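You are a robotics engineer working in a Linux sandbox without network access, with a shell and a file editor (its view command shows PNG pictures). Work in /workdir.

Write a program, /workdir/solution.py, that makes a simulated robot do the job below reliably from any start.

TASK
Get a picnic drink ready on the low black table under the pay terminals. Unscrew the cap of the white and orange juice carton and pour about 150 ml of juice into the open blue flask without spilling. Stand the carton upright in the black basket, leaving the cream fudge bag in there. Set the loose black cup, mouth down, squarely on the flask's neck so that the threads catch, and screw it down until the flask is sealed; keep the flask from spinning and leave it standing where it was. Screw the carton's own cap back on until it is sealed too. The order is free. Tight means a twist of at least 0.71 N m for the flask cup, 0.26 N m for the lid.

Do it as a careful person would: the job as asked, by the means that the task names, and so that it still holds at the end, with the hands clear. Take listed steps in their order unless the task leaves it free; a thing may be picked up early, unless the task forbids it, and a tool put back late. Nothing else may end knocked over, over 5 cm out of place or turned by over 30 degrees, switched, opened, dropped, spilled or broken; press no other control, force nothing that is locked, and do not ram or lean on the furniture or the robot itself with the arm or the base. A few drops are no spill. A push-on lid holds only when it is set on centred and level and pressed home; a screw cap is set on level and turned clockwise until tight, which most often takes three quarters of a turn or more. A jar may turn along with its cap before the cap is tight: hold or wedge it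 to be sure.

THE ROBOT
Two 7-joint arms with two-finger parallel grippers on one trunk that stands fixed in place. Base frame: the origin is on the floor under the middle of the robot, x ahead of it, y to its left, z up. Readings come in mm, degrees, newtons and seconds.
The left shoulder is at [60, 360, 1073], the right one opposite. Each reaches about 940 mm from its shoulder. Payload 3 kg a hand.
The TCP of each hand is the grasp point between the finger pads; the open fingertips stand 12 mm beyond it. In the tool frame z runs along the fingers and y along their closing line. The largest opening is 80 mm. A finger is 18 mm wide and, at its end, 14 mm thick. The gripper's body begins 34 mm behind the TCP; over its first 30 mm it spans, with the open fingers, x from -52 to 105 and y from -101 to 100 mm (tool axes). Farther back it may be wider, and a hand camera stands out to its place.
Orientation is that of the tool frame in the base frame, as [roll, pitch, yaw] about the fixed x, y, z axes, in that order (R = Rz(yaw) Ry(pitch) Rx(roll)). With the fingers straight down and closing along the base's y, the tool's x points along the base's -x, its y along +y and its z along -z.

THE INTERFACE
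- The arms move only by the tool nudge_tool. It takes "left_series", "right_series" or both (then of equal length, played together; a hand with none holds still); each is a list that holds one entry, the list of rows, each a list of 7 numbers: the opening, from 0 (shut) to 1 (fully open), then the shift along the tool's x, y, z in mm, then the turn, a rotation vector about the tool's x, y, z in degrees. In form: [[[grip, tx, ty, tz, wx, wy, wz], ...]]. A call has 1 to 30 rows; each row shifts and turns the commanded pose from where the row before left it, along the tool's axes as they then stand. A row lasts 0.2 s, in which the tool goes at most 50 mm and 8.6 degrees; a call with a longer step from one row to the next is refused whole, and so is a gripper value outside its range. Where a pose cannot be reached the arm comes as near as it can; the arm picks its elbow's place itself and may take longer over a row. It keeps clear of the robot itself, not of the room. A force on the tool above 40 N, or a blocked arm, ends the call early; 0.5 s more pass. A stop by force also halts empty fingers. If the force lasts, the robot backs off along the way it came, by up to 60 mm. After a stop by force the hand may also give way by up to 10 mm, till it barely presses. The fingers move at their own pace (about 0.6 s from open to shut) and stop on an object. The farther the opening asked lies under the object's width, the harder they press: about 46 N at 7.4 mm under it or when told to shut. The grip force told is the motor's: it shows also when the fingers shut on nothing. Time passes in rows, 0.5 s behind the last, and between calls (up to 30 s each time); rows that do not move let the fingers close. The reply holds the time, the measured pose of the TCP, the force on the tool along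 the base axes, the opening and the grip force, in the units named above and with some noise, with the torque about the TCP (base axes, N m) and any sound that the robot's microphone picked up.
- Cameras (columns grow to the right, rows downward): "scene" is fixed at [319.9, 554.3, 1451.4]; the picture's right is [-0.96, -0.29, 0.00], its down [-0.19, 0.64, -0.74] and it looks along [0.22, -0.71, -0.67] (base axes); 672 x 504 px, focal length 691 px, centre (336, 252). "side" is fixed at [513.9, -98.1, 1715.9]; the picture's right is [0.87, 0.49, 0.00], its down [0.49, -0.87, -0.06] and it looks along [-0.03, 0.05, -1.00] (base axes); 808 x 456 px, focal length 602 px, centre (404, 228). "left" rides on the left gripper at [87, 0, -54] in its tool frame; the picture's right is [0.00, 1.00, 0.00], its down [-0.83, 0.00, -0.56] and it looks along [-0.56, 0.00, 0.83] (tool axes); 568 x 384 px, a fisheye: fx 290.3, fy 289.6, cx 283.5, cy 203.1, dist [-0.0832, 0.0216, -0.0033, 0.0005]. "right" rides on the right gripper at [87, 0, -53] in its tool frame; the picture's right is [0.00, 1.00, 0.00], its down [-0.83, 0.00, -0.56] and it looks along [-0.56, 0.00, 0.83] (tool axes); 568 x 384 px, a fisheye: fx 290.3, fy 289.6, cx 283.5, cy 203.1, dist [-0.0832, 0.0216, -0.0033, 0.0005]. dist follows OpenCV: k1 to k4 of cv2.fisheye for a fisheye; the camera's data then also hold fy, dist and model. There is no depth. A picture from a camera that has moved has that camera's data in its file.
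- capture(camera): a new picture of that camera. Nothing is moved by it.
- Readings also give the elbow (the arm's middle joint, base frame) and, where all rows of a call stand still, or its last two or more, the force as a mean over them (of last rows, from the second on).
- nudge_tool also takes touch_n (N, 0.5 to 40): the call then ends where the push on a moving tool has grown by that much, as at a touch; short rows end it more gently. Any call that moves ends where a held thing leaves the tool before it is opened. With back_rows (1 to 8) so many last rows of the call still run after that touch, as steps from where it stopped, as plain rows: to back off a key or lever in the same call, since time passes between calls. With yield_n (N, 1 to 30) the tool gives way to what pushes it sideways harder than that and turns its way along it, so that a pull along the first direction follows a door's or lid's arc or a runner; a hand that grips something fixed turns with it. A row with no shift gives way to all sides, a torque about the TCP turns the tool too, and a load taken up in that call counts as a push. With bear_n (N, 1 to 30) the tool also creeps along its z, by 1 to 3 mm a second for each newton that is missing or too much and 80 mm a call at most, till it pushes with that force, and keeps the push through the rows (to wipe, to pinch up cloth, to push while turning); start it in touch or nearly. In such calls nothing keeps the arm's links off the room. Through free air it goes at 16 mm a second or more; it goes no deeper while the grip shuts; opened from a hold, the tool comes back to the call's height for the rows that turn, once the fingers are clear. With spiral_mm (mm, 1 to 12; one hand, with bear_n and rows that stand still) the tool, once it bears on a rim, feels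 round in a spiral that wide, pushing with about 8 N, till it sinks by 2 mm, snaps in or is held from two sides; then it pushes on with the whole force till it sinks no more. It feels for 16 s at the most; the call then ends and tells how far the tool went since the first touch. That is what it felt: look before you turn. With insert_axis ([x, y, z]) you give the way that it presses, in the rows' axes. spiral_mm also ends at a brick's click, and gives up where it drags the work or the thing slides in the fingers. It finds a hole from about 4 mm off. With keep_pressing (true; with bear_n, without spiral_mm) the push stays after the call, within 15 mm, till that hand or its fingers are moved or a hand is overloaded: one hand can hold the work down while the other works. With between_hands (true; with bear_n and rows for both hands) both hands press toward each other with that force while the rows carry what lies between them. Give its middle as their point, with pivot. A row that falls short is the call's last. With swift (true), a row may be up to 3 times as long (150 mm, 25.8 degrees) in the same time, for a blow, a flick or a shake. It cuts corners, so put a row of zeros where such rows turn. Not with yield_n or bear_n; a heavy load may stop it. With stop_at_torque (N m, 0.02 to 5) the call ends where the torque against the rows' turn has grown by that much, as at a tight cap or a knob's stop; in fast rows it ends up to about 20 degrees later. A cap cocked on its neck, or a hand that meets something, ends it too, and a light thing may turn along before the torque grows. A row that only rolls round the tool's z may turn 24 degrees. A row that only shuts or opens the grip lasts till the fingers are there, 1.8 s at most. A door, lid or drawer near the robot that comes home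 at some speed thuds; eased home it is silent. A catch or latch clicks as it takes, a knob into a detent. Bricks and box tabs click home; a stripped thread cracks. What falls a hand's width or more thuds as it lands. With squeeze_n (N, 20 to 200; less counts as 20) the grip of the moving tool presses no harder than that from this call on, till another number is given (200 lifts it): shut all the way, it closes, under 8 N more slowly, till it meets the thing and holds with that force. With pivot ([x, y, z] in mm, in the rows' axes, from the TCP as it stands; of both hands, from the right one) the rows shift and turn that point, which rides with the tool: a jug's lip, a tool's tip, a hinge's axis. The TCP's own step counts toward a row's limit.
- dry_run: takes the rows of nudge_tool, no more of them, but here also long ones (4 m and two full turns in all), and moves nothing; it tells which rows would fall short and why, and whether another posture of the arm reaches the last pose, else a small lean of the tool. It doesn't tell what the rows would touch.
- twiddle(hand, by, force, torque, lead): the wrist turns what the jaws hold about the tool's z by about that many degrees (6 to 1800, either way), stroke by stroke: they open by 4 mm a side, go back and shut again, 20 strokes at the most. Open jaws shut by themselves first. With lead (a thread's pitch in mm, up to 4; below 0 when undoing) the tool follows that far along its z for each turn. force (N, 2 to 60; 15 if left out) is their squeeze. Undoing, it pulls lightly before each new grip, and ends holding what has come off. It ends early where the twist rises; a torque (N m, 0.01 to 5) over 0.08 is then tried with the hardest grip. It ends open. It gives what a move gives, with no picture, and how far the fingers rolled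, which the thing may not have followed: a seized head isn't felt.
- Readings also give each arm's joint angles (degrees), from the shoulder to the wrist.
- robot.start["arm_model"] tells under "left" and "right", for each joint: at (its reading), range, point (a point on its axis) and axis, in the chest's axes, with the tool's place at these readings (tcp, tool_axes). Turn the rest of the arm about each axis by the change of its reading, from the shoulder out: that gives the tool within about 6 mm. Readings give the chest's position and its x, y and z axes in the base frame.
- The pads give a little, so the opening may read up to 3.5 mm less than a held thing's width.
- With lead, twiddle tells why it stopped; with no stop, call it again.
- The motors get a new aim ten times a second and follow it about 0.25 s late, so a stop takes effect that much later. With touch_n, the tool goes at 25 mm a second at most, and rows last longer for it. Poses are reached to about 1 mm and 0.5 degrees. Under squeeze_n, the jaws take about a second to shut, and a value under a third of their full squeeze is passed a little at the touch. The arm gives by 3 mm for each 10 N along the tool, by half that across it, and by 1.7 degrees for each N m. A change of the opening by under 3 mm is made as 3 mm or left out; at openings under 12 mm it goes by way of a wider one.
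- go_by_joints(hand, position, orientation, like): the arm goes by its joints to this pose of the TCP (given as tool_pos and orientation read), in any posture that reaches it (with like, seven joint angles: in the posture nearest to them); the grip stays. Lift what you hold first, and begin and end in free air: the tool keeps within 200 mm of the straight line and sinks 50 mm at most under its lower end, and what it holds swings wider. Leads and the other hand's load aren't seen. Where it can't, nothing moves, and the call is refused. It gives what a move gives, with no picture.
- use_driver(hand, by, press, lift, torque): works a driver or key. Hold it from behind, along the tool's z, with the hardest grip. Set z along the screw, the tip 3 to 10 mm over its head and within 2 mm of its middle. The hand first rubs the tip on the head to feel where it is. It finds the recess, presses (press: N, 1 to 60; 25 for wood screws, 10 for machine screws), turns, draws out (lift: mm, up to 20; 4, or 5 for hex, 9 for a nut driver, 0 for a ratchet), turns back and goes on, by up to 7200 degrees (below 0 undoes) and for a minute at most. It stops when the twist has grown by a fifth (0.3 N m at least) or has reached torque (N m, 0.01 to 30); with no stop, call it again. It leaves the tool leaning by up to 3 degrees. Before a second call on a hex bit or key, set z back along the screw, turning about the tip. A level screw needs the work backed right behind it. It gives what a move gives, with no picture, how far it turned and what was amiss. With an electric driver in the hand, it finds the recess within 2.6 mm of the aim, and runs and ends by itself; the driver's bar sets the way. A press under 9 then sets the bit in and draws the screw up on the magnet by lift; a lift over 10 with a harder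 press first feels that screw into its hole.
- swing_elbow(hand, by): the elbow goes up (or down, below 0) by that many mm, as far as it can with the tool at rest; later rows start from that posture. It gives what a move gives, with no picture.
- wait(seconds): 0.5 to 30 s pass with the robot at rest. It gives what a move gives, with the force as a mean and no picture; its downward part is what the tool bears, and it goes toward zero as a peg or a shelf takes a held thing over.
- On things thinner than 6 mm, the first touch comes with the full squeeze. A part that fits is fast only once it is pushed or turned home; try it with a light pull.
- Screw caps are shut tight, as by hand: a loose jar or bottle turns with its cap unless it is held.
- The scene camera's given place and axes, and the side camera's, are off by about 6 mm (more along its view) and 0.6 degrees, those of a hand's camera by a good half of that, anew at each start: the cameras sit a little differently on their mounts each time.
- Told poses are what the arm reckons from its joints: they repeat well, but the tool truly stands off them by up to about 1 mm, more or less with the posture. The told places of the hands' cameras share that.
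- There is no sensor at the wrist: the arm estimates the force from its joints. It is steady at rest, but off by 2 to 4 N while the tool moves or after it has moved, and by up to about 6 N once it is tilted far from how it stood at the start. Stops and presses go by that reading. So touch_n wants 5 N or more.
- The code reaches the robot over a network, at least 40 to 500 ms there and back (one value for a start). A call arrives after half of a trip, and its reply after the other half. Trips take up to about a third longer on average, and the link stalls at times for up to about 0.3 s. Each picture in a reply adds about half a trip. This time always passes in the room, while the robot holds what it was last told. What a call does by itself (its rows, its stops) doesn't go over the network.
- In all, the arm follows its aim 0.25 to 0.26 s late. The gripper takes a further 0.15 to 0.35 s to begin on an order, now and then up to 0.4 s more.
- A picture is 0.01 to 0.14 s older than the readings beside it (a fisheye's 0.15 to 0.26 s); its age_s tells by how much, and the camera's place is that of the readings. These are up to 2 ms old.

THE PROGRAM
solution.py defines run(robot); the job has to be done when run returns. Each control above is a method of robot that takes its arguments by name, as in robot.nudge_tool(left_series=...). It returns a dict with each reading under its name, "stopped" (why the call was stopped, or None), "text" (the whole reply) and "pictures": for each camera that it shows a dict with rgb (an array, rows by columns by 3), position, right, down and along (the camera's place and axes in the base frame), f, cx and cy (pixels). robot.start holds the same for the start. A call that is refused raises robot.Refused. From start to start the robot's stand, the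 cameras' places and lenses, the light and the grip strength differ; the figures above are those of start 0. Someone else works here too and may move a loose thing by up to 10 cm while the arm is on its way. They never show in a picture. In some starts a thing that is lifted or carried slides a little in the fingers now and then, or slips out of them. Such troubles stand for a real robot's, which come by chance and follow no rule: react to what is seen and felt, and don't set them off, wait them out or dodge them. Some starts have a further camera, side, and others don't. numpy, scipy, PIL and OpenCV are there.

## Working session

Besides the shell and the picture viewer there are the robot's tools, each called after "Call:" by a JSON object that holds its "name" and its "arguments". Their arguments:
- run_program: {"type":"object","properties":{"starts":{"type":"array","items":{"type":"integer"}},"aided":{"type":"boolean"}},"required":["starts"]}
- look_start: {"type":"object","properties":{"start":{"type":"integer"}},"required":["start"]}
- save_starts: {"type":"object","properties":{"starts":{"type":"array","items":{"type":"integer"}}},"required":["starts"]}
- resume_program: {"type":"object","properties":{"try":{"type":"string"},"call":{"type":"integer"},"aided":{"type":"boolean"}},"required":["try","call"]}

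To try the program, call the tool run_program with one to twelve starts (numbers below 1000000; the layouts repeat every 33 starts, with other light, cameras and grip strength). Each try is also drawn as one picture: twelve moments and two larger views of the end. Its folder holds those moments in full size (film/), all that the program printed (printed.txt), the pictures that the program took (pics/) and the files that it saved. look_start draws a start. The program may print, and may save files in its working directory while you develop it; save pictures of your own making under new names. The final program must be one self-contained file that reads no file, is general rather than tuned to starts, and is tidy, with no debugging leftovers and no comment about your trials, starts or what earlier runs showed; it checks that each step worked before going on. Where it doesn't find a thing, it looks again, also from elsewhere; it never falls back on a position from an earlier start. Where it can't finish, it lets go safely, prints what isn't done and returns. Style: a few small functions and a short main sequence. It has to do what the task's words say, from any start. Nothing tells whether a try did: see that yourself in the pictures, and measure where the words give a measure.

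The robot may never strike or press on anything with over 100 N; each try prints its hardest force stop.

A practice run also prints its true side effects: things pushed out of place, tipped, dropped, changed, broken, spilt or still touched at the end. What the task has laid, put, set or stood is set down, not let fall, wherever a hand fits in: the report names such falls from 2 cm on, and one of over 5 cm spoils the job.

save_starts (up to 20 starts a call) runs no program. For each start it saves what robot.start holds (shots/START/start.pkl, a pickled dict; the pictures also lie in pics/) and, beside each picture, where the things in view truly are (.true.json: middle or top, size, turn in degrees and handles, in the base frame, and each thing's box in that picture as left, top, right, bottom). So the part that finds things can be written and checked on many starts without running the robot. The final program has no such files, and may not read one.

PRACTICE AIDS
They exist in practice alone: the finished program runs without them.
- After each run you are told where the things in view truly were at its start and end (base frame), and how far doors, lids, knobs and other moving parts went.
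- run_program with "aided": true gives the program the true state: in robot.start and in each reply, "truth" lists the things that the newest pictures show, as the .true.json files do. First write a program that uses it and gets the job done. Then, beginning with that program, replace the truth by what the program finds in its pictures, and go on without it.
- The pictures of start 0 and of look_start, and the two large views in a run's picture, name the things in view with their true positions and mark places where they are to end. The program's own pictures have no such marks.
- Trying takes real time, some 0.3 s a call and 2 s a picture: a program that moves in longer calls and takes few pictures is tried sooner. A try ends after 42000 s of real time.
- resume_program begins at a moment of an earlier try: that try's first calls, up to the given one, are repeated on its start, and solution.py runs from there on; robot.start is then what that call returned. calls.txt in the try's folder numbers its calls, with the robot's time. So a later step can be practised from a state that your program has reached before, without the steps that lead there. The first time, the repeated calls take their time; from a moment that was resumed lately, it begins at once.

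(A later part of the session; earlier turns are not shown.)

Call:
{"name": "run_program", "arguments": {"starts": [200,201,202,203,204,205,206,207,208,209,210,211], "aided": false}}

```text
start 200: the program ran to its end; ended at 515 s after 281 calls; force stops 0; side effects: none; picture: runs/022_start200/film.png
truly, at the start (base frame, mm): juice carton middle [570.0, 130.0, 672.0], turned 180.0 degrees; vacuum flask middle [619.0, -145.0, 682.0], turned 180.0 degrees; black plastic basket top [693.0, 56.0, 558.0], turned -101.0 degrees; left terminal finish key middle [616.0, -211.0, 1010.0], slid to -0.0 (shut 0.0, open 3.0); left terminal remove key middle [625.0, -183.0, 1010.0], slid to -0.0 (shut 0.0, open 3.0); left terminal cancel key middle [634.0, -156.0, 1010.0], slid to -0.0 (shut 0.0, open 3.0); right terminal cancel key middle [531.0, -469.0, 1010.0], slid to -0.0 (shut 0.0, open 3.0); right terminal remove key middle [521.0, -497.0, 1010.0], slid to -0.0 (shut 0.0, open 3.0); right terminal finish key middle [512.0, -524.0, 1010.0], slid to -0.0 (shut 0.0, open 3.0); lid middle [570.0, 130.0, 787.0], turned 180.0 degrees
truly, at the end (base frame, mm): juice carton middle [699.0, 72.0, 676.0], turned 169.0 degrees; vacuum flask middle [619.0, -144.0, 682.0], turned 174.0 degrees; black plastic basket top [693.0, 56.0, 558.0], turned -101.0 degrees; flask cup middle [619.0, -144.0, 787.0], turned 177.0 degrees; lid middle [699.0, 72.0, 791.0], turned 81.0 degrees; left terminal cancel key middle [634.0, -156.0, 1010.0], slid to -0.0 (shut 0.0, open 3.0); left terminal remove key middle [625.0, -183.0, 1010.0], slid to -0.0 (shut 0.0, open 3.0); left terminal finish key middle [616.0, -211.0, 1010.0], slid to -0.0 (shut 0.0,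 open 3.0); fudge bag middle [681.0, -21.0, 604.0], turned -99.0 degrees; laminated offer sheet middle [612.0, 5.0, 555.0], turned -101.0 degrees; black plastic basket middle [693.0, 56.0, 598.0], turned -105.0 degrees; crumpled carrier bag middle [545.0, -46.0, 353.0], its own corners [[473.0, -141.0, 323.0], [571.0, -162.0, 350.0], [638.0, 41.0, 353.0], [521.0, 73.0, 323.0]], 62% lying open
truly, parts that move: left terminal finish key slides from 0 (shut) to 3 (open) mm: -0 at the start, -0 to -0 on the way, -0 at the end; left terminal remove key slides from 0 (shut) to 3 (open) mm: -0 at the start, -0 to -0 on the way, -0 at the end; left terminal cancel key slides from 0 (shut) to 3 (open) mm: -0 at the start, -0 to -0 on the way, -0 at the end; right terminal cancel key slides from 0 (shut) to 3 (open) mm: -0 at the start, -0 to -0 on the way, -0 at the end; right terminal remove key slides from 0 (shut) to 3 (open) mm: -0 at the start, -0 to -0 on the way, -0 at the end; right terminal finish key slides from 0 (shut) to 3 (open) mm: -0 at the start, -0 to -0 on the way, -0 at the end
Poured about 152 ml.
Done: the juice is in the flask, the carton is in the basket, and both are sealed.

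start 201: the program ran to its end; ended at 474 s after 279 calls; force stops 0; side effects: none; picture: runs/022_start201/film.png
truly, at the start (base frame, mm): juice carton middle [570.0, 80.0, 672.0], turned 180.0 degrees; vacuum flask middle [619.0, -195.0, 682.0], turned 180.0 degrees; black plastic basket top [693.0, 6.0, 558.0], turned -101.0 degrees; left terminal finish key middle [616.0, -261.0, 1010.0], slid to -0.0 (shut 0.0, open 3.0); left terminal remove key middle [625.0, -233.0, 1010.0], slid to -0.0 (shut 0.0, open 3.0); left terminal cancel key middle [634.0, -206.0, 1010.0], slid to -0.0 (shut 0.0, open 3.0); right terminal cancel key middle [531.0, -519.0, 1010.0], slid to -0.0 (shut 0.0, open 3.0); lid middle [570.0, 80.0, 787.0], turned 180.0 degrees; right terminal remove key middle [521.0, -547.0, 1010.0], slid to -0.0 (shut 0.0, open 3.0); right terminal finish key middle [512.0, -574.0, 1010.0], slid to -0.0 (shut 0.0, open 3.0)
truly, at the end (base frame, mm): juice carton middle [693.0, 27.0, 676.0], turned 170.0 degrees; vacuum flask middle [619.0, -195.0, 682.0], turned 174.0 degrees; black plastic basket top [693.0, 6.0, 558.0], turned -101.0 degrees; flask cup middle [619.0, -195.0, 787.0], turned 174.0 degrees; lid middle [693.0, 27.0, 791.0], turned 84.0 degrees; left terminal cancel key middle [634.0, -206.0, 1010.0], slid to -0.0 (shut 0.0, open 3.0); left terminal remove key middle [625.0, -233.0, 1010.0], slid to -0.0 (shut 0.0, open 3.0); left terminal finish key middle [616.0, -261.0, 1010.0], slid to -0.0 (shut 0.0, open 3.0); fudge bag middle [681.0, -71.0, 604.0], turned -99.0 degrees; laminated offer sheet middle [612.0, -45.0, 555.0], turned -100.0 degrees; black plastic basket middle [693.0, 6.0, 598.0],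 turned -105.0 degrees; right terminal remove key middle [521.0, -547.0, 1010.0], slid to -0.0 (shut 0.0, open 3.0)
truly, parts that move: left terminal finish key slides from 0 (shut) to 3 (open) mm: -0 at the start, -0 to -0 on the way, -0 at the end; left terminal remove key slides from 0 (shut) to 3 (open) mm: -0 at the start, -0 to -0 on the way, -0 at the end; left terminal cancel key slides from 0 (shut) to 3 (open) mm: -0 at the start, -0 to -0 on the way, -0 at the end; right terminal cancel key slides from 0 (shut) to 3 (open) mm: -0 at the start, -0 to -0 on the way, -0 at the end; right terminal remove key slides from 0 (shut) to 3 (open) mm: -0 at the start, -0 to -0 on the way, -0 at the end; right terminal finish key slides from 0 (shut) to 3 (open) mm: -0 at the start, -0 to -0 on the way, -0 at the end
Poured about 153 ml.
Done: the juice is in the flask, the carton is in the basket, and both are sealed.

start 202: the program ran to its end; ended at 528 s after 279 calls; force stops 0; side effects: none; picture: runs/022_start202/film.png
truly, at the start (base frame, mm): juice carton middle [570.0, 180.0, 672.0], turned -180.0 degrees; vacuum flask middle [619.0, -95.0, 682.0], turned -180.0 degrees; black plastic basket top [693.0, 106.0, 558.0], turned -101.0 degrees; left terminal finish key middle [616.0, -161.0, 1010.0], slid to -0.0 (shut 0.0, open 3.0); left terminal remove key middle [625.0, -133.0, 1010.0], slid to -0.0 (shut 0.0, open 3.0); left terminal cancel key middle [634.0, -106.0, 1010.0], slid to -0.0 (shut 0.0, open 3.0); lid middle [570.0, 180.0, 787.0], turned -180.0 degrees; right terminal cancel key middle [531.0, -419.0, 1010.0], slid to -0.0 (shut 0.0, open 3.0); right terminal remove key middle [522.0, -447.0, 1010.0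], slid to -0.0 (shut 0.0, open 3.0); right terminal finish key middle [513.0, -474.0, 1010.0], slid to -0.0 (shut 0.0, open 3.0)
truly, at the end (base frame, mm): juice carton middle [697.0, 128.0, 676.0], turned 170.0 degrees; vacuum flask middle [619.0, -96.0, 682.0], turned 172.0 degrees; black plastic basket top [693.0, 106.0, 558.0], turned -101.0 degrees; flask cup middle [619.0, -96.0, 787.0], turned 172.0 degrees; lid middle [697.0, 128.0, 791.0], turned 79.0 degrees; left terminal cancel key middle [634.0, -106.0, 1010.0], slid to -0.0 (shut 0.0, open 3.0); left terminal remove key middle [625.0, -133.0, 1010.0], slid to -0.0 (shut 0.0, open 3.0); left terminal finish key middle [616.0, -161.0, 1010.0], slid to -0.0 (shut 0.0, open 3.0); fudge bag middle [681.0, 29.0, 604.0], turned -99.0 degrees; laminated offer sheet middle [612.0, 55.0, 555.0], turned -101.0 degrees; black plastic basket middle [693.0, 106.0, 598.0], turned -105.0 degrees; crumpled carrier bag middle [545.0, 4.0, 353.0], its own corners [[473.0, -91.0, 323.0], [571.0, -111.0, 350.0], [638.0, 91.0, 353.0], [521.0, 123.0, 323.0]], 62% lying open; right terminal cancel key middle [531.0, -419.0, 1010.0], slid to -0.0 (shut 0.0, open 3.0); right terminal remove key middle [522.0, -447.0, 1010.0], slid to -0.0 (shut 0.0, open 3.0)
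truly, parts that move: left terminal finish key slides from 0 (shut) to 3 (open) mm: -0 at the start, -0 to -0 on the way, -0 at the end; left terminal remove key slides from 0 (shut) to 3 (open) mm: -0 at the start, -0 to -0 on the way, -0 at the end; left terminal cancel key slides from 0 (shut) to 3 (open) mm: -0 at the start, -0 to -0 on the way, -0 at the end; right terminal cancel key slides from 0 (shut) to 3 (open) mm: -0 at the start, -0 to -0 on the way, -0 at the end; right terminal remove key slides from 0 (shut) to 3 (open) mm: -0 at the start, -0 to -0 on the way, -0 at the end; right terminal finish key slides from 0 (shut) to 3 (open) mm: -0 at the start, -0 to -0 on the way, -0 at the end
Poured about 152 ml.
Done: the juice is in the flask, the carton is in the basket, and both are sealed.

start 203: the program ran to its end; ended at 478 s after 267 calls; force stops 1, the hardest at 40 N; side effects: none; picture: runs/022_start203/film.png
truly, at the start (base frame, mm): juice carton middle [570.0, 130.0, 672.0], turned 180.0 degrees; vacuum flask middle [619.0, -145.0, 682.0], turned 180.0 degrees; black plastic basket top [693.0, 56.0, 558.0], turned -101.0 degrees; left terminal finish key middle [616.0, -211.0, 1010.0], slid to -0.0 (shut 0.0, open 3.0); left terminal remove key middle [625.0, -183.0, 1010.0], slid to -0.0 (shut 0.0, open 3.0); left terminal cancel key middle [634.0, -156.0, 1010.0], slid to -0.0 (shut 0.0, open 3.0); right terminal cancel key middle [531.0, -469.0, 1010.0], slid to -0.0 (shut 0.0, open 3.0); right terminal remove key middle [521.0, -497.0, 1010.0], slid to -0.0 (shut 0.0, open 3.0); right terminal finish key middle [512.0, -524.0, 1010.0], slid to -0.0 (shut 0.0, open 3.0); lid middle [570.0, 130.0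, 787.0], turned 180.0 degrees
truly, at the end (base frame, mm): juice carton middle [696.0, 71.0, 676.0], turned 170.0 degrees; vacuum flask middle [617.0, -151.0, 682.0], turned 174.0 degrees; black plastic basket top [693.0, 56.0, 558.0], turned -101.0 degrees; flask cup middle [617.0, -151.0, 787.0], turned 174.0 degrees; lid middle [696.0, 71.0, 791.0], turned 78.0 degrees; left terminal cancel key middle [634.0, -156.0, 1010.0], slid to -0.0 (shut 0.0, open 3.0); left terminal remove key middle [625.0, -183.0, 1010.0], slid to -0.0 (shut 0.0, open 3.0); left terminal finish key middle [616.0, -211.0, 1010.0], slid to -0.0 (shut 0.0, open 3.0); fudge bag middle [681.0, -21.0, 604.0], turned -99.0 degrees; laminated offer sheet middle [612.0, 5.0, 555.0], turned -101.0 degrees; black plastic basket middle [693.0, 56.0, 598.0], turned -105.0 degrees; right terminal cancel key middle [531.0, -469.0, 1010.0], slid to -0.0 (shut 0.0, open 3.0); right terminal remove key middle [521.0, -497.0, 1010.0], slid to -0.0 (shut 0.0, open 3.0)
truly, parts that move: left terminal finish key slides from 0 (shut) to 3 (open) mm: -0 at the start, -0 to -0 on the way, -0 at the end; left terminal remove key slides from 0 (shut) to 3 (open) mm: -0 at the start, -0 to -0 on the way, -0 at the end; left terminal cancel key slides from 0 (shut) to 3 (open) mm: -0 at the start, -0 to -0 on the way, -0 at the end; right terminal cancel key slides from 0 (shut) to 3 (open) mm: -0 at the start, -0 to -0 on the way, -0 at the end; right terminal remove key slides from 0 (shut) to 3 (open) mm: -0 at the start, -0 to -0 on the way, -0 at the end; right terminal finish key slides from 0 (shut) to 3 (open) mm: -0 at the start, -0 to -0 on the way, -0 at the end
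Poured about 154 ml.
Done: the juice is in the flask, the carton is in the basket, and both are sealed.

start 204: the program ran to its end; ended at 426 s after 237 calls; force stops 0; side effects: none; picture: runs/022_start204/film.png
truly, at the start (base frame, mm): juice carton middle [570.0, 80.0, 672.0], turned 180.0 degrees; vacuum flask middle [619.0, -195.0, 682.0], turned -180.0 degrees; black plastic basket top [693.0, 6.0, 558.0], turned -101.0 degrees; left terminal finish key middle [616.0, -261.0, 1010.0], slid to -0.0 (shut 0.0, open 3.0); left terminal remove key middle [625.0, -233.0, 1010.0], slid to -0.0 (shut 0.0, open 3.0); left terminal cancel key middle [634.0, -206.0, 1010.0], slid to -0.0 (shut 0.0, open 3.0); lid middle [570.0, 80.0, 787.0], turned 180.0 degrees; right terminal cancel key middle [531.0, -519.0, 1010.0], slid to -0.0 (shut 0.0, open 3.0); right terminal remove key middle [522.0, -547.0, 1010.0], slid to -0.0 (shut 0.0, open 3.0); right terminal finish key middle [513.0, -574.0, 1010.0], slid to -0.0 (shut 0.0, open 3.0)
truly, at the end (base frame, mm): juice carton middle [693.0, 27.0, 676.0], turned 170.0 degrees; vacuum flask middle [620.0, -195.0, 682.0], turned 174.0 degrees; black plastic basket top [693.0, 6.0, 558.0], turned -101.0 degrees; flask cup middle [620.0, -195.0, 787.0], turned 173.0 degrees; lid middle [693.0, 27.0, 791.0], turned 72.0 degrees; left terminal cancel key middle [634.0, -206.0, 1010.0], slid to -0.0 (shut 0.0, open 3.0); left terminal remove key middle [625.0, -233.0, 1010.0], slid to -0.0 (shut 0.0, open 3.0); left terminal finish key middle [616.0, -261.0, 1010.0], slid to -0.0 (shut 0.0, open 3.0); fudge bag middle [681.0, -71.0, 604.0], turned -99.0 degrees; laminated offer sheet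 middle [612.0, -45.0, 555.0], turned -101.0 degrees; black plastic basket middle [693.0, 6.0, 598.0], turned -105.0 degrees; right terminal cancel key middle [531.0, -519.0, 1010.0], slid to -0.0 (shut 0.0, open 3.0); right terminal remove key middle [522.0, -547.0, 1010.0], slid to -0.0 (shut 0.0, open 3.0)
truly, parts that move: left terminal finish key slides from 0 (shut) to 3 (open) mm: -0 at the start, -0 to -0 on the way, -0 at the end; left terminal remove key slides from 0 (shut) to 3 (open) mm: -0 at the start, -0 to -0 on the way, -0 at the end; left terminal cancel key slides from 0 (shut) to 3 (open) mm: -0 at the start, -0 to -0 on the way, -0 at the end; right terminal cancel key slides from 0 (shut) to 3 (open) mm: -0 at the start, -0 to -0 on the way, -0 at the end; right terminal remove key slides from 0 (shut) to 3 (open) mm: -0 at the start, -0 to -0 on the way, -0 at the end; right terminal finish key slides from 0 (shut) to 3 (open) mm: -0 at the start, -0 to -0 on the way, -0 at the end
Poured about 144 ml.
Done: the juice is in the flask, the carton is in the basket, and both are sealed.

start 205: the program ran to its end; ended at 461 s after 288 calls; force stops 0; side effects: none; picture: runs/022_start205/film.png
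truly, at the start (base frame, mm): juice carton middle [570.0, 180.0, 672.0], turned 180.0 degrees; vacuum flask middle [619.0, -95.0, 682.0], turned 180.0 degrees; black plastic basket top [693.0, 106.0, 558.0], turned -101.0 degrees; left terminal finish key middle [616.0, -161.0, 1010.0], slid to -0.0 (shut 0.0, open 3.0); left terminal remove key middle [625.0, -133.0, 1010.0], slid to -0.0 (shut 0.0, open 3.0); left terminal cancel key middle [634.0, -106.0, 1010.0], slid to -0.0 (shut 0.0, open 3.0); right terminal cancel key middle [531.0, -419.0, 1010.0], slid to -0.0 (shut 0.0, open 3.0); right terminal remove key middle [521.0, -447.0, 1010.0], slid to -0.0 (shut 0.0, open 3.0); right terminal finish key middle [512.0, -474.0, 1010.0], slid to -0.0 (shut 0.0, open 3.0); lid middle [570.0, 180.0, 787.0], turned 180.0 degrees
truly, at the end (base frame, mm): juice carton middle [695.0, 122.0, 676.0], turned 170.0 degrees; vacuum flask middle [617.0, -99.0, 682.0], turned 173.0 degrees; black plastic basket top [693.0, 106.0, 558.0], turned -101.0 degrees; flask cup middle [617.0, -99.0, 787.0], turned 169.0 degrees; lid middle [695.0, 122.0, 791.0], turned 75.0 degrees; left terminal cancel key middle [634.0, -106.0, 1010.0], slid to -0.0 (shut 0.0, open 3.0); left terminal remove key middle [625.0, -133.0, 1010.0], slid to -0.0 (shut 0.0, open 3.0); left terminal finish key middle [616.0, -161.0, 1010.0], slid to -0.0 (shut 0.0, open 3.0); fudge bag middle [681.0, 29.0, 604.0], turned -99.0 degrees; laminated offer sheet middle [612.0, 55.0, 555.0], turned -100.0 degrees; black plastic basket middle [693.0, 106.0, 598.0], turned -105.0 degrees; right terminal cancel key middle [531.0, -419.0, 1010.0], slid to -0.0 (shut 0.0, open 3.0); right terminal remove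 key middle [521.0, -447.0, 1010.0], slid to -0.0 (shut 0.0, open 3.0)
truly, parts that move: left terminal finish key slides from 0 (shut) to 3 (open) mm: -0 at the start, -0 to -0 on the way, -0 at the end; left terminal remove key slides from 0 (shut) to 3 (open) mm: -0 at the start, -0 to -0 on the way, -0 at the end; left terminal cancel key slides from 0 (shut) to 3 (open) mm: -0 at the start, -0 to -0 on the way, -0 at the end; right terminal cancel key slides from 0 (shut) to 3 (open) mm: -0 at the start, -0 to -0 on the way, -0 at the end; right terminal remove key slides from 0 (shut) to 3 (open) mm: -0 at the start, -0 to -0 on the way, -0 at the end; right terminal finish key slides from 0 (shut) to 3 (open) mm: -0 at the start, -0 to -0 on the way, -0 at the end
Once more: the carton slid in the fingers.
Poured about 150 ml.
Done: the juice is in the flask, the carton is in the basket, and both are sealed.

start 206: the program ran to its end; ended at 549 s after 285 calls; force stops 0; side effects: none; picture: runs/022_start206/film.png
truly, at the start (base frame, mm): juice carton middle [570.0, 130.0, 672.0], turned 180.0 degrees; vacuum flask middle [619.0, -145.0, 682.0], turned 180.0 degrees; black plastic basket top [693.0, 56.0, 558.0], turned -101.0 degrees; left terminal finish key middle [616.0, -211.0, 1010.0], slid to -0.0 (shut 0.0, open 3.0); left terminal remove key middle [625.0, -183.0, 1010.0], slid to -0.0 (shut 0.0, open 3.0); right terminal cancel key middle [531.0, -469.0, 1010.0], slid to -0.0 (shut 0.0, open 3.0); left terminal cancel key middle [634.0, -156.0, 1010.0], slid to -0.0 (shut 0.0, open 3.0); right terminal remove key middle [521.0, -497.0, 1010.0], slid to -0.0 (shut 0.0, open 3.0); right terminal finish key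 middle [512.0, -524.0, 1010.0], slid to -0.0 (shut 0.0, open 3.0); lid middle [570.0, 130.0, 787.0], turned 180.0 degrees
truly, at the end (base frame, mm): juice carton middle [693.0, 68.0, 676.0], turned 169.0 degrees; vacuum flask middle [617.0, -145.0, 682.0], turned 172.0 degrees; black plastic basket top [693.0, 56.0, 558.0], turned -101.0 degrees; flask cup middle [617.0, -145.0, 787.0], turned 170.0 degrees; lid middle [693.0, 68.0, 791.0], turned 70.0 degrees; left terminal cancel key middle [634.0, -156.0, 1010.0], slid to -0.0 (shut 0.0, open 3.0); left terminal remove key middle [625.0, -183.0, 1010.0], slid to -0.0 (shut 0.0, open 3.0); left terminal finish key middle [616.0, -211.0, 1010.0], slid to -0.0 (shut 0.0, open 3.0); fudge bag middle [681.0, -21.0, 604.0], turned -99.0 degrees; laminated offer sheet middle [612.0, 5.0, 555.0], turned -101.0 degrees; black plastic basket middle [693.0, 56.0, 598.0], turned -105.0 degrees; right terminal cancel key middle [531.0, -469.0, 1010.0], slid to -0.0 (shut 0.0, open 3.0); right terminal remove key middle [521.0, -497.0, 1010.0], slid to -0.0 (shut 0.0, open 3.0)
truly, parts that move: left terminal finish key slides from 0 (shut) to 3 (open) mm: -0 at the start, -0 to -0 on the way, -0 at the end; left terminal remove key slides from 0 (shut) to 3 (open) mm: -0 at the start, -0 to -0 on the way, -0 at the end; right terminal cancel key slides from 0 (shut) to 3 (open) mm: -0 at the start, -0 to -0 on the way, -0 at the end; left terminal cancel key slides from 0 (shut) to 3 (open) mm: -0 at the start, -0 to -0 on the way, -0 at the end; right terminal remove key slides from 0 (shut) to 3 (open) mm: -0 at the start, -0 to -0 on the way, -0 at the end; right terminal finish key slides from 0 (shut) to 3 (open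) mm: -0 at the start, -0 to -0 on the way, -0 at the end
Once more: the carton slid in the fingers.
Poured about 153 ml.
Done: the juice is in the flask, the carton is in the basket, and both are sealed.

start 207: the program ran to its end; ended at 523 s after 270 calls; force stops 0; side effects: none; picture: runs/022_start207/film.png
truly, at the start (base frame, mm): juice carton middle [570.0, 80.0, 672.0], turned -180.0 degrees; vacuum flask middle [619.0, -195.0, 682.0], turned -180.0 degrees; black plastic basket top [693.0, 6.0, 558.0], turned -101.0 degrees; left terminal finish key middle [616.0, -261.0, 1010.0], slid to -0.0 (shut 0.0, open 3.0); left terminal remove key middle [625.0, -233.0, 1010.0], slid to -0.0 (shut 0.0, open 3.0); left terminal cancel key middle [634.0, -206.0, 1010.0], slid to -0.0 (shut 0.0, open 3.0); right terminal cancel key middle [531.0, -519.0, 1010.0], slid to -0.0 (shut 0.0, open 3.0); lid middle [570.0, 80.0, 787.0], turned -180.0 degrees; right terminal remove key middle [522.0, -547.0, 1010.0], slid to -0.0 (shut 0.0, open 3.0); right terminal finish key middle [513.0, -574.0, 1010.0], slid to -0.0 (shut 0.0, open 3.0)
truly, at the end (base frame, mm): juice carton middle [693.0, 27.0, 676.0], turned 170.0 degrees; vacuum flask middle [618.0, -194.0, 682.0], turned 174.0 degrees; black plastic basket top [693.0, 6.0, 558.0], turned -101.0 degrees; flask cup middle [618.0, -194.0, 787.0], turned 170.0 degrees; lid middle [693.0, 27.0, 791.0], turned 71.0 degrees; left terminal cancel key middle [634.0, -206.0, 1010.0], slid to -0.0 (shut 0.0, open 3.0); left terminal remove key middle [625.0, -233.0, 1010.0], slid to -0.0 (shut 0.0, open 3.0); left terminal finish key middle [616.0, -261.0, 1010.0], slid to -0.0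 (shut 0.0, open 3.0); fudge bag middle [681.0, -70.0, 604.0], turned -99.0 degrees; laminated offer sheet middle [612.0, -45.0, 555.0], turned -100.0 degrees; black plastic basket middle [693.0, 6.0, 598.0], turned -105.0 degrees; right terminal cancel key middle [531.0, -519.0, 1010.0], slid to -0.0 (shut 0.0, open 3.0); right terminal remove key middle [522.0, -547.0, 1010.0], slid to -0.0 (shut 0.0, open 3.0)
truly, parts that move: left terminal finish key slides from 0 (shut) to 3 (open) mm: -0 at the start, -0 to -0 on the way, -0 at the end; left terminal remove key slides from 0 (shut) to 3 (open) mm: -0 at the start, -0 to -0 on the way, -0 at the end; left terminal cancel key slides from 0 (shut) to 3 (open) mm: -0 at the start, -0 to -0 on the way, -0 at the end; right terminal cancel key slides from 0 (shut) to 3 (open) mm: -0 at the start, -0 to -0 on the way, -0 at the end; right terminal remove key slides from 0 (shut) to 3 (open) mm: -0 at the start, -0 to -0 on the way, -0 at the end; right terminal finish key slides from 0 (shut) to 3 (open) mm: -0 at the start, -0 to -0 on the way, -0 at the end
Poured about 148 ml.
Done: the juice is in the flask, the carton is in the basket, and both are sealed.

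start 208: the program ran to its end; ended at 446 s after 262 calls; force stops 0; side effects: none; picture: runs/022_start208/film.png
truly, at the start (base frame, mm): juice carton middle [570.0, 180.0, 672.0], turned 180.0 degrees; vacuum flask middle [619.0, -95.0, 682.0], turned 180.0 degrees; black plastic basket top [693.0, 106.0, 558.0], turned -101.0 degrees; left terminal finish key middle [616.0, -161.0, 1010.0], slid to -0.0 (shut 0.0, open 3.0); left terminal remove key middle [625.0, -133.0, 1010.0], slid to -0.0 (shut 0.0, open 3.0); left terminal cancel key middle [634.0, -106.0, 1010.0], slid to -0.0 (shut 0.0, open 3.0); right terminal cancel key middle [531.0, -419.0, 1010.0], slid to -0.0 (shut 0.0, open 3.0); right terminal remove key middle [521.0, -447.0, 1010.0], slid to -0.0 (shut 0.0, open 3.0); right terminal finish key middle [512.0, -474.0, 1010.0], slid to -0.0 (shut 0.0, open 3.0); lid middle [570.0, 180.0, 787.0], turned 180.0 degrees
truly, at the end (base frame, mm): juice carton middle [700.0, 128.0, 676.0], turned 170.0 degrees; vacuum flask middle [618.0, -97.0, 682.0], turned 174.0 degrees; black plastic basket top [693.0, 106.0, 558.0], turned -101.0 degrees; flask cup middle [618.0, -97.0, 787.0], turned 174.0 degrees; lid middle [700.0, 128.0, 791.0], turned 85.0 degrees; left terminal cancel key middle [634.0, -106.0, 1010.0], slid to -0.0 (shut 0.0, open 3.0); left terminal remove key middle [625.0, -133.0, 1010.0], slid to -0.0 (shut 0.0, open 3.0); left terminal finish key middle [616.0, -161.0, 1010.0], slid to -0.0 (shut 0.0, open 3.0); fudge bag middle [681.0, 29.0, 604.0], turned -99.0 degrees; laminated offer sheet middle [612.0, 55.0, 555.0], turned -101.0 degrees; black plastic basket middle [693.0, 106.0, 598.0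], turned -105.0 degrees; right terminal cancel key middle [531.0, -419.0, 1010.0], slid to -0.0 (shut 0.0, open 3.0); right terminal remove key middle [521.0, -447.0, 1010.0], slid to -0.0 (shut 0.0, open 3.0)
truly, parts that move: left terminal finish key slides from 0 (shut) to 3 (open) mm: -0 at the start, -0 to -0 on the way, -0 at the end; left terminal remove key slides from 0 (shut) to 3 (open) mm: -0 at the start, -0 to -0 on the way, -0 at the end; left terminal cancel key slides from 0 (shut) to 3 (open) mm: -0 at the start, -0 to -0 on the way, -0 at the end; right terminal cancel key slides from 0 (shut) to 3 (open) mm: -0 at the start, -0 to -0 on the way, -0 at the end; right terminal remove key slides from 0 (shut) to 3 (open) mm: -0 at the start, -0 to -0 on the way, -0 at the end; right terminal finish key slides from 0 (shut) to 3 (open) mm: -0 at the start, -0 to -0 on the way, -0 at the end
Poured about 152 ml.
Done: the juice is in the flask, the carton is in the basket, and both are sealed.

start 209: the program ran to its end; ended at 431 s after 270 calls; force stops 0; side effects: none; picture: runs/022_start209/film.png
truly, at the start (base frame, mm): juice carton middle [570.0, 130.0, 672.0], turned 180.0 degrees; vacuum flask middle [619.0, -145.0, 682.0], turned 180.0 degrees; black plastic basket top [693.0, 56.0, 558.0], turned -101.0 degrees; left terminal finish key middle [616.0, -211.0, 1010.0], slid to -0.0 (shut 0.0, open 3.0); left terminal remove key middle [625.0, -183.0, 1010.0], slid to -0.0 (shut 0.0, open 3.0); left terminal cancel key middle [634.0, -156.0, 1010.0], slid to -0.0 (shut 0.0, open 3.0); right terminal cancel key middle [531.0, -469.0, 1010.0], slid to -0.0 (shut 0.0, open 3.0); right terminal remove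 key middle [521.0, -497.0, 1010.0], slid to -0.0 (shut 0.0, open 3.0); right terminal finish key middle [512.0, -524.0, 1010.0], slid to -0.0 (shut 0.0, open 3.0); lid middle [570.0, 130.0, 787.0], turned 180.0 degrees
truly, at the end (base frame, mm): juice carton middle [695.0, 77.0, 676.0], turned 169.0 degrees; vacuum flask middle [617.0, -141.0, 682.0], turned 172.0 degrees; black plastic basket top [693.0, 56.0, 558.0], turned -101.0 degrees; flask cup middle [617.0, -141.0, 787.0], turned 172.0 degrees; lid middle [695.0, 77.0, 791.0], turned 69.0 degrees; left terminal cancel key middle [634.0, -156.0, 1010.0], slid to -0.0 (shut 0.0, open 3.0); left terminal remove key middle [625.0, -183.0, 1010.0], slid to -0.0 (shut 0.0, open 3.0); left terminal finish key middle [616.0, -211.0, 1010.0], slid to -0.0 (shut 0.0, open 3.0); fudge bag middle [681.0, -21.0, 604.0], turned -99.0 degrees; laminated offer sheet middle [612.0, 5.0, 555.0], turned -101.0 degrees; black plastic basket middle [693.0, 56.0, 598.0], turned -105.0 degrees; crumpled carrier bag middle [545.0, -46.0, 353.0], its own corners [[473.0, -141.0, 323.0], [571.0, -162.0, 350.0], [638.0, 41.0, 353.0], [521.0, 73.0, 323.0]], 62% lying open; right terminal cancel key middle [531.0, -469.0, 1010.0], slid to -0.0 (shut 0.0, open 3.0); right terminal remove key middle [521.0, -497.0, 1010.0], slid to -0.0 (shut 0.0, open 3.0)
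truly, parts that move: left terminal finish key slides from 0 (shut) to 3 (open) mm: -0 at the start, -0 to -0 on the way, -0 at the end; left terminal remove key slides from 0 (shut) to 3 (open) mm: -0 at the start, -0 to -0 on the way, -0 at the end; left terminal cancel key slides from 0 (shut) to 3 (open) mm: -0 at the start, -0 to -0 on the way, -0 at the end; right terminal cancel key slides from 0 (shut) to 3 (open) mm: -0 at the start, -0 to -0 on the way, -0 at the end; right terminal remove key slides from 0 (shut) to 3 (open) mm: -0 at the start, -0 to -0 on the way, -0 at the end; right terminal finish key slides from 0 (shut) to 3 (open) mm: -0 at the start, -0 to -0 on the way, -0 at the end
Poured about 154 ml.
Done: the juice is in the flask, the carton is in the basket, and both are sealed.

start 210: the program ran to its end; ended at 277 s after 174 calls; force stops 0; side effects: open juice tipped; flask/cap on the floor; spilled 241 ml or g; sweets tray was pushed out of place; candy bag was pushed out of place; open juice/cap is still touched; picture: runs/022_start210/film.png
truly, at the start (base frame, mm): juice carton middle [570.0, 80.0, 672.0], turned 180.0 degrees; vacuum flask middle [619.0, -195.0, 682.0], turned -180.0 degrees; black plastic basket top [693.0, 6.0, 558.0], turned -101.0 degrees; left terminal finish key middle [616.0, -261.0, 1010.0], slid to -0.0 (shut 0.0, open 3.0); left terminal remove key middle [625.0, -233.0, 1010.0], slid to -0.0 (shut 0.0, open 3.0); left terminal cancel key middle [634.0, -206.0, 1010.0], slid to -0.0 (shut 0.0, open 3.0); right terminal cancel key middle [531.0, -519.0, 1010.0], slid to -0.0 (shut 0.0, open 3.0); right terminal remove key middle [522.0, -547.0, 1010.0], slid to -0.0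 (shut 0.0, open 3.0); right terminal finish key middle [513.0, -574.0, 1010.0], slid to -0.0 (shut 0.0, open 3.0); lid middle [570.0, 80.0, 787.0], turned 180.0 degrees
truly, at the end (base frame, mm): juice carton middle [733.0, -67.0, 589.0], turned -49.0 degrees; vacuum flask middle [621.0, -200.0, 682.0], turned -178.0 degrees; black plastic basket top [527.0, 23.0, 558.0], turned 3.0 degrees; lid middle [531.0, 79.0, 919.0], turned -8.0 degrees; left terminal cancel key middle [634.0, -206.0, 1010.0], slid to -0.0 (shut 0.0, open 3.0); fudge bag middle [607.0, -4.0, 603.0]; left terminal remove key middle [625.0, -233.0, 1010.0], slid to -0.0 (shut 0.0, open 3.0); left terminal finish key middle [616.0, -261.0, 1010.0], slid to -0.0 (shut 0.0, open 3.0); black plastic basket middle [527.0, 23.0, 598.0], turned -1.0 degrees; laminated offer sheet middle [604.0, -42.0, 555.0], turned -98.0 degrees
truly, parts that move: left terminal finish key slides from 0 (shut) to 3 (open) mm: -0 at the start, -0 to -0 on the way, -0 at the end; left terminal remove key slides from 0 (shut) to 3 (open) mm: -0 at the start, -0 to -0 on the way, -0 at the end; left terminal cancel key slides from 0 (shut) to 3 (open) mm: -0 at the start, -0 to -0 on the way, -0 at the end; right terminal cancel key slides from 0 (shut) to 3 (open) mm: -0 at the start, -0 to -0 on the way, -0 at the end; right terminal remove key slides from 0 (shut) to 3 (open) mm: -0 at the start, -0 to -0 on the way, -0 at the end; right terminal finish key slides from 0 (shut) to 3 (open) mm: -0 at the start, -0 to -0 on the way, -0 at the end
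The level in the flask does not show: going by weight alone.
The left hand is not clear: the carton is not to be seen
Stopped: the carton slipped out of the fingers. Not done: pour the juice; stand the carton in the basket; screw the lid back on; set the cup on the flask; screw the cup down

start 211: the program ran to its end; ended at 458 s after 268 calls; force stops 0; side effects: none; picture: runs/022_start211/film.png
truly, at the start (base frame, mm): juice carton middle [570.0, 180.0, 672.0], turned 180.0 degrees; vacuum flask middle [619.0, -95.0, 682.0], turned 180.0 degrees; black plastic basket top [693.0, 106.0, 558.0], turned -101.0 degrees; left terminal finish key middle [616.0, -161.0, 1010.0], slid to -0.0 (shut 0.0, open 3.0); left terminal remove key middle [625.0, -133.0, 1010.0], slid to -0.0 (shut 0.0, open 3.0); left terminal cancel key middle [634.0, -106.0, 1010.0], slid to -0.0 (shut 0.0, open 3.0); right terminal cancel key middle [531.0, -419.0, 1010.0], slid to -0.0 (shut 0.0, open 3.0); right terminal remove key middle [521.0, -447.0, 1010.0], slid to -0.0 (shut 0.0, open 3.0); lid middle [570.0, 180.0, 787.0], turned 180.0 degrees; right terminal finish key middle [512.0, -474.0, 1010.0], slid to -0.0 (shut 0.0, open 3.0)
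truly, at the end (base frame, mm): juice carton middle [700.0, 125.0, 676.0], turned 169.0 degrees; vacuum flask middle [620.0, -95.0, 682.0], turned 173.0 degrees; black plastic basket top [693.0, 106.0, 558.0], turned -101.0 degrees; flask cup middle [620.0, -95.0, 787.0], turned 172.0 degrees; lid middle [700.0, 125.0, 791.0], turned 84.0 degrees; left terminal cancel key middle [634.0, -106.0, 1010.0], slid to -0.0 (shut 0.0, open 3.0); left terminal remove key middle [625.0, -133.0, 1010.0], slid to -0.0 (shut 0.0, open 3.0); left terminal finish key middle [616.0, -161.0, 1010.0], slid to -0.0 (shut 0.0, open 3.0); fudge bag middle [681.0, 29.0, 604.0], turned -99.0 degrees; laminated offer sheet middle [612.0, 55.0, 555.0], turned -101.0 degrees; black plastic basket middle [693.0, 106.0, 598.0], turned -105.0 degrees; right terminal cancel key middle [531.0, -419.0, 1010.0], slid to -0.0 (shut 0.0, open 3.0); right terminal remove key middle [521.0, -447.0, 1010.0], slid to -0.0 (shut 0.0, open 3.0)
truly, parts that move: left terminal finish key slides from 0 (shut) to 3 (open) mm: -0 at the start, -0 to -0 on the way, -0 at the end; left terminal remove key slides from 0 (shut) to 3 (open) mm: -0 at the start, -0 to -0 on the way, -0 at the end; left terminal cancel key slides from 0 (shut) to 3 (open) mm: -0 at the start, -0 to -0 on the way, -0 at the end; right terminal cancel key slides from 0 (shut) to 3 (open) mm: -0 at the start, -0 to -0 on the way, -0 at the end; right terminal remove key slides from 0 (shut) to 3 (open) mm: -0 at the start, -0 to -0 on the way, -0 at the end; right terminal finish key slides from 0 (shut) to 3 (open) mm: -0 at the start, -0 to -0 on the way, -0 at the end
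Poured about 150 ml.
Done: the juice is in the flask, the carton is in the basket, and both are sealed.
```

View /workdir/runs/022_start210/film.png

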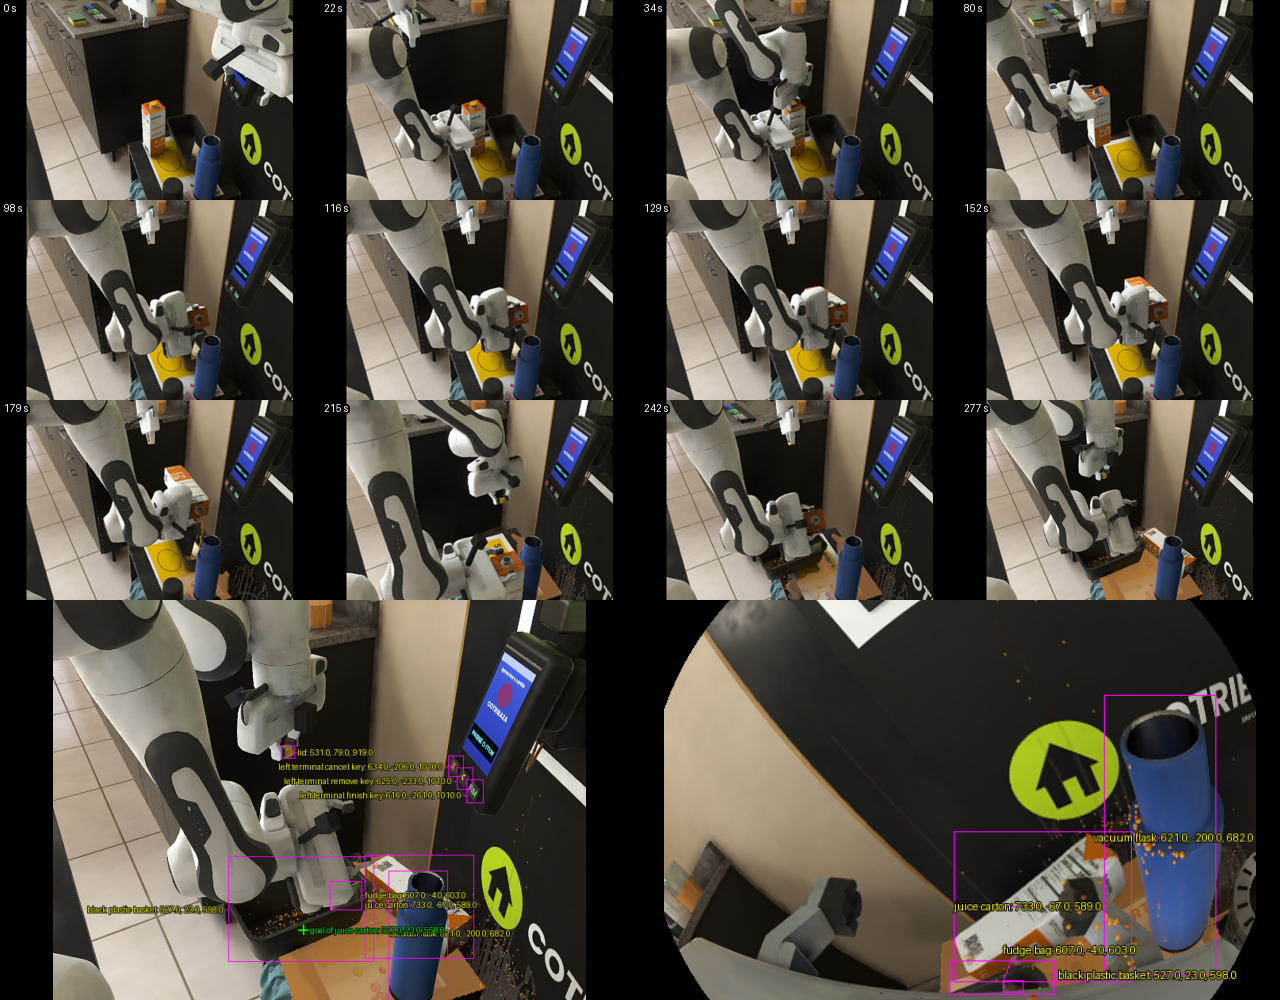

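```bash
cd /workdir/runs/022_start210; ls; ls film pics | head -80; cut -c1-220 calls.txt | tail -75
```

```text
calls.txt
film
film.png
pics
printed.txt
solution.py
film:
00_0s.png
01_22s.png
02_34s.png
03_80s.png
04_98s.png
05_116s.png
06_129s.png
07_152s.png
08_179s.png
09_215s.png
10_242s.png
11_277s.png

pics:
000_left.json
000_left.png
000_right.json
000_right.png
000_scene.json
000_scene.png
000_side.json
000_side.png
003_left.json
003_left.png
004_right.json
004_right.png
009_right.json
009_right.png
011_right.json
011_right.png
015_right.json
015_right.png
020_left.json
020_left.png
022_left.json
022_left.png
029_left.json
029_left.png
033_right.json
033_right.png
038_left.json
038_left.png
041_right.json
041_right.png
043_right.json
043_right.png
052_right.json
052_right.png
060_right.json
060_right.png
068_right.json
068_right.png
077_right.json
077_right.png
085_right.json
085_right.png
093_right.json
093_right.png
101_right.json
101_right.png
109_right.json
109_right.png
117_right.json
117_right.png
125_right.json
125_right.png
133_right.json
133_right.png
140_right.json
140_right.png
148_left.json
148_left.png
150_left.json
150_left.png
153_left.json
153_left.png
155_left.json
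155_left.png
159_left.json
100 167.3 s wait
101 168.6 s wait
102 169.9 s wait
103 171.1 s nudge_tool
104 171.3 s capture
105 172.8 s wait
106 174.1 s wait
107 175.4 s wait
108 176.6 s wait
109 177.9 s wait
110 179.1 s nudge_tool
111 179.4 s capture
112 180.9 s wait
113 182.1 s wait
114 183.5 s wait
115 184.8 s wait
116 186.0 s wait
117 187.2 s nudge_tool
118 187.5 s capture
119 189.0 s wait
120 195.8 s nudge_tool
121 199.0 s nudge_tool
122 202.8 s go_by_joints
123 204.0 s nudge_tool
124 204.2 s capture
125 206.3 s nudge_tool
126 206.6 s capture
127 208.5 s nudge_tool
128 209.9 s nudge_tool
129 210.1 s capture
130 212.4 s nudge_tool
131 212.7 s capture
132 214.6 s nudge_tool
133 215.9 s nudge_tool
134 216.4 s capture
135 218.3 s nudge_tool
136 218.5 s capture
137 220.5 s nudge_tool
138 221.9 s nudge_tool
139 222.2 s capture
140 224.4 s nudge_tool
141 224.7 s capture
142 226.7 s nudge_tool
143 230.6 s go_by_joints
144 233.3 s nudge_tool
145 233.6 s capture
146 235.8 s nudge_tool
147 237.3 s nudge_tool
148 237.6 s capture
149 241.6 s nudge_tool
150 241.9 s capture
151 244.4 s nudge_tool
152 244.7 s capture
153 246.2 s wait
154 247.4 s wait
155 248.7 s wait
156 249.9 s wait
157 251.2 s wait
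158 255.2 s nudge_tool
159 255.4 s capture
160 257.0 s wait
161 261.4 s nudge_tool
162 262.7 s nudge_tool
163 264.5 s nudge_tool
164 266.7 s go_by_joints
165 267.8 s nudge_tool
166 268.1 s capture
167 269.8 s nudge_tool
168 270.1 s capture
169 272.1 s nudge_tool
170 272.4 s capture
171 274.4 s nudge_tool
172 274.6 s capture
173 276.5 s nudge_tool
174 276.9 s capture
```

```bash
cd /workdir/runs/022_start203; grep -n -i "stop\|force" calls.txt | cut -c1-300 | head -20; tail -5 calls.txt | cut -c1-200
```

```text
263 470.8 s nudge_tool
264 471.9 s nudge_tool
265 473.8 s nudge_tool
266 475.0 s nudge_tool
267 477.9 s nudge_tool
```

```bash
cd /workdir/runs/022_start210; head -50 calls.txt | cut -c1-100 | paste - - ; ls pics/*.png | tr '\n' ' '; python3 - <<'P'
import cv2,numpy as np
n=['015_right','029_left','033_right','038_left','041_right','043_right','052_right','101_right','140_right']
im=[]
for k in n:
    a=cv2.imread(f'pics/{k}.png'); cv2.putText(a,k,(5,20),0,.7,(0,255,0),2); im.append(a)
cv2.imwrite('/workdir/dev/n1.png',np.vstack([np.hstack(im[i:i+3]) for i in (0,3,6)]))
P
```

```text
1 2.2 s nudge_tool	2 4.5 s nudge_tool
3 4.8 s capture	4 5.2 s capture
5 14.7 s go_by_joints	6 16.6 s nudge_tool
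7 16.9 s capture	8 18.8 s nudge_tool
9 19.1 s capture	10 21.7 s nudge_tool
11 24.2 s nudge_tool	12 24.5 s capture
13 25.9 s nudge_tool	14 28.2 s go_by_joints
15 29.4 s nudge_tool	16 29.7 s capture
17 31.6 s nudge_tool	18 31.8 s capture
19 34.0 s nudge_tool	20 35.3 s nudge_tool
21 66.6 s twiddle	22 68.7 s nudge_tool
23 69.0 s capture	24 73.8 s go_by_joints
25 76.4 s nudge_tool	26 76.6 s capture
27 79.5 s nudge_tool	28 80.8 s nudge_tool
29 82.4 s nudge_tool	30 82.7 s capture
31 86.8 s nudge_tool	32 87.1 s capture
33 89.5 s nudge_tool	34 89.8 s capture
35 91.3 s wait	36 92.6 s wait
37 93.8 s wait	38 95.1 s wait
39 96.4 s wait	40 97.9 s nudge_tool
41 98.2 s capture	42 99.7 s wait
43 101.0 s wait	44 102.2 s wait
45 103.5 s wait	46 104.8 s wait
47 106.1 s nudge_tool	48 106.4 s capture
49 107.9 s wait	50 109.2 s wait
pics/000_left.png pics/000_right.png pics/000_scene.png pics/000_side.png pics/003_left.png pics/004_right.png pics/009_right.png pics/011_right.png pics/015_right.png pics/020_left.png pics/022_left.png pics/029_left.png pics/033_right.png pics/038_left.png pics/041_right.png pics/043_right.png pics/052_right.png pics/060_right.png pics/068_right.png pics/077_right.png pics/085_right.png pics/093_right.png pics/101_right.png pics/109_right.png pics/117_right.png pics/125_right.png pics/133_right.png pics/140_right.png pics/148_left.png pics/150_left.png pics/153_left.png pics/155_left.png pics/159_left.png pics/161_left.png pics/164_left.png pics/166_left.png pics/171_right.png pics/174_left.png pics/177_right.png pics/179_right.png pics/187_right.png pics/194_left.png pics/197_left.png pics/199_left.png pics/201_left.png pics/203_left.png 
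```

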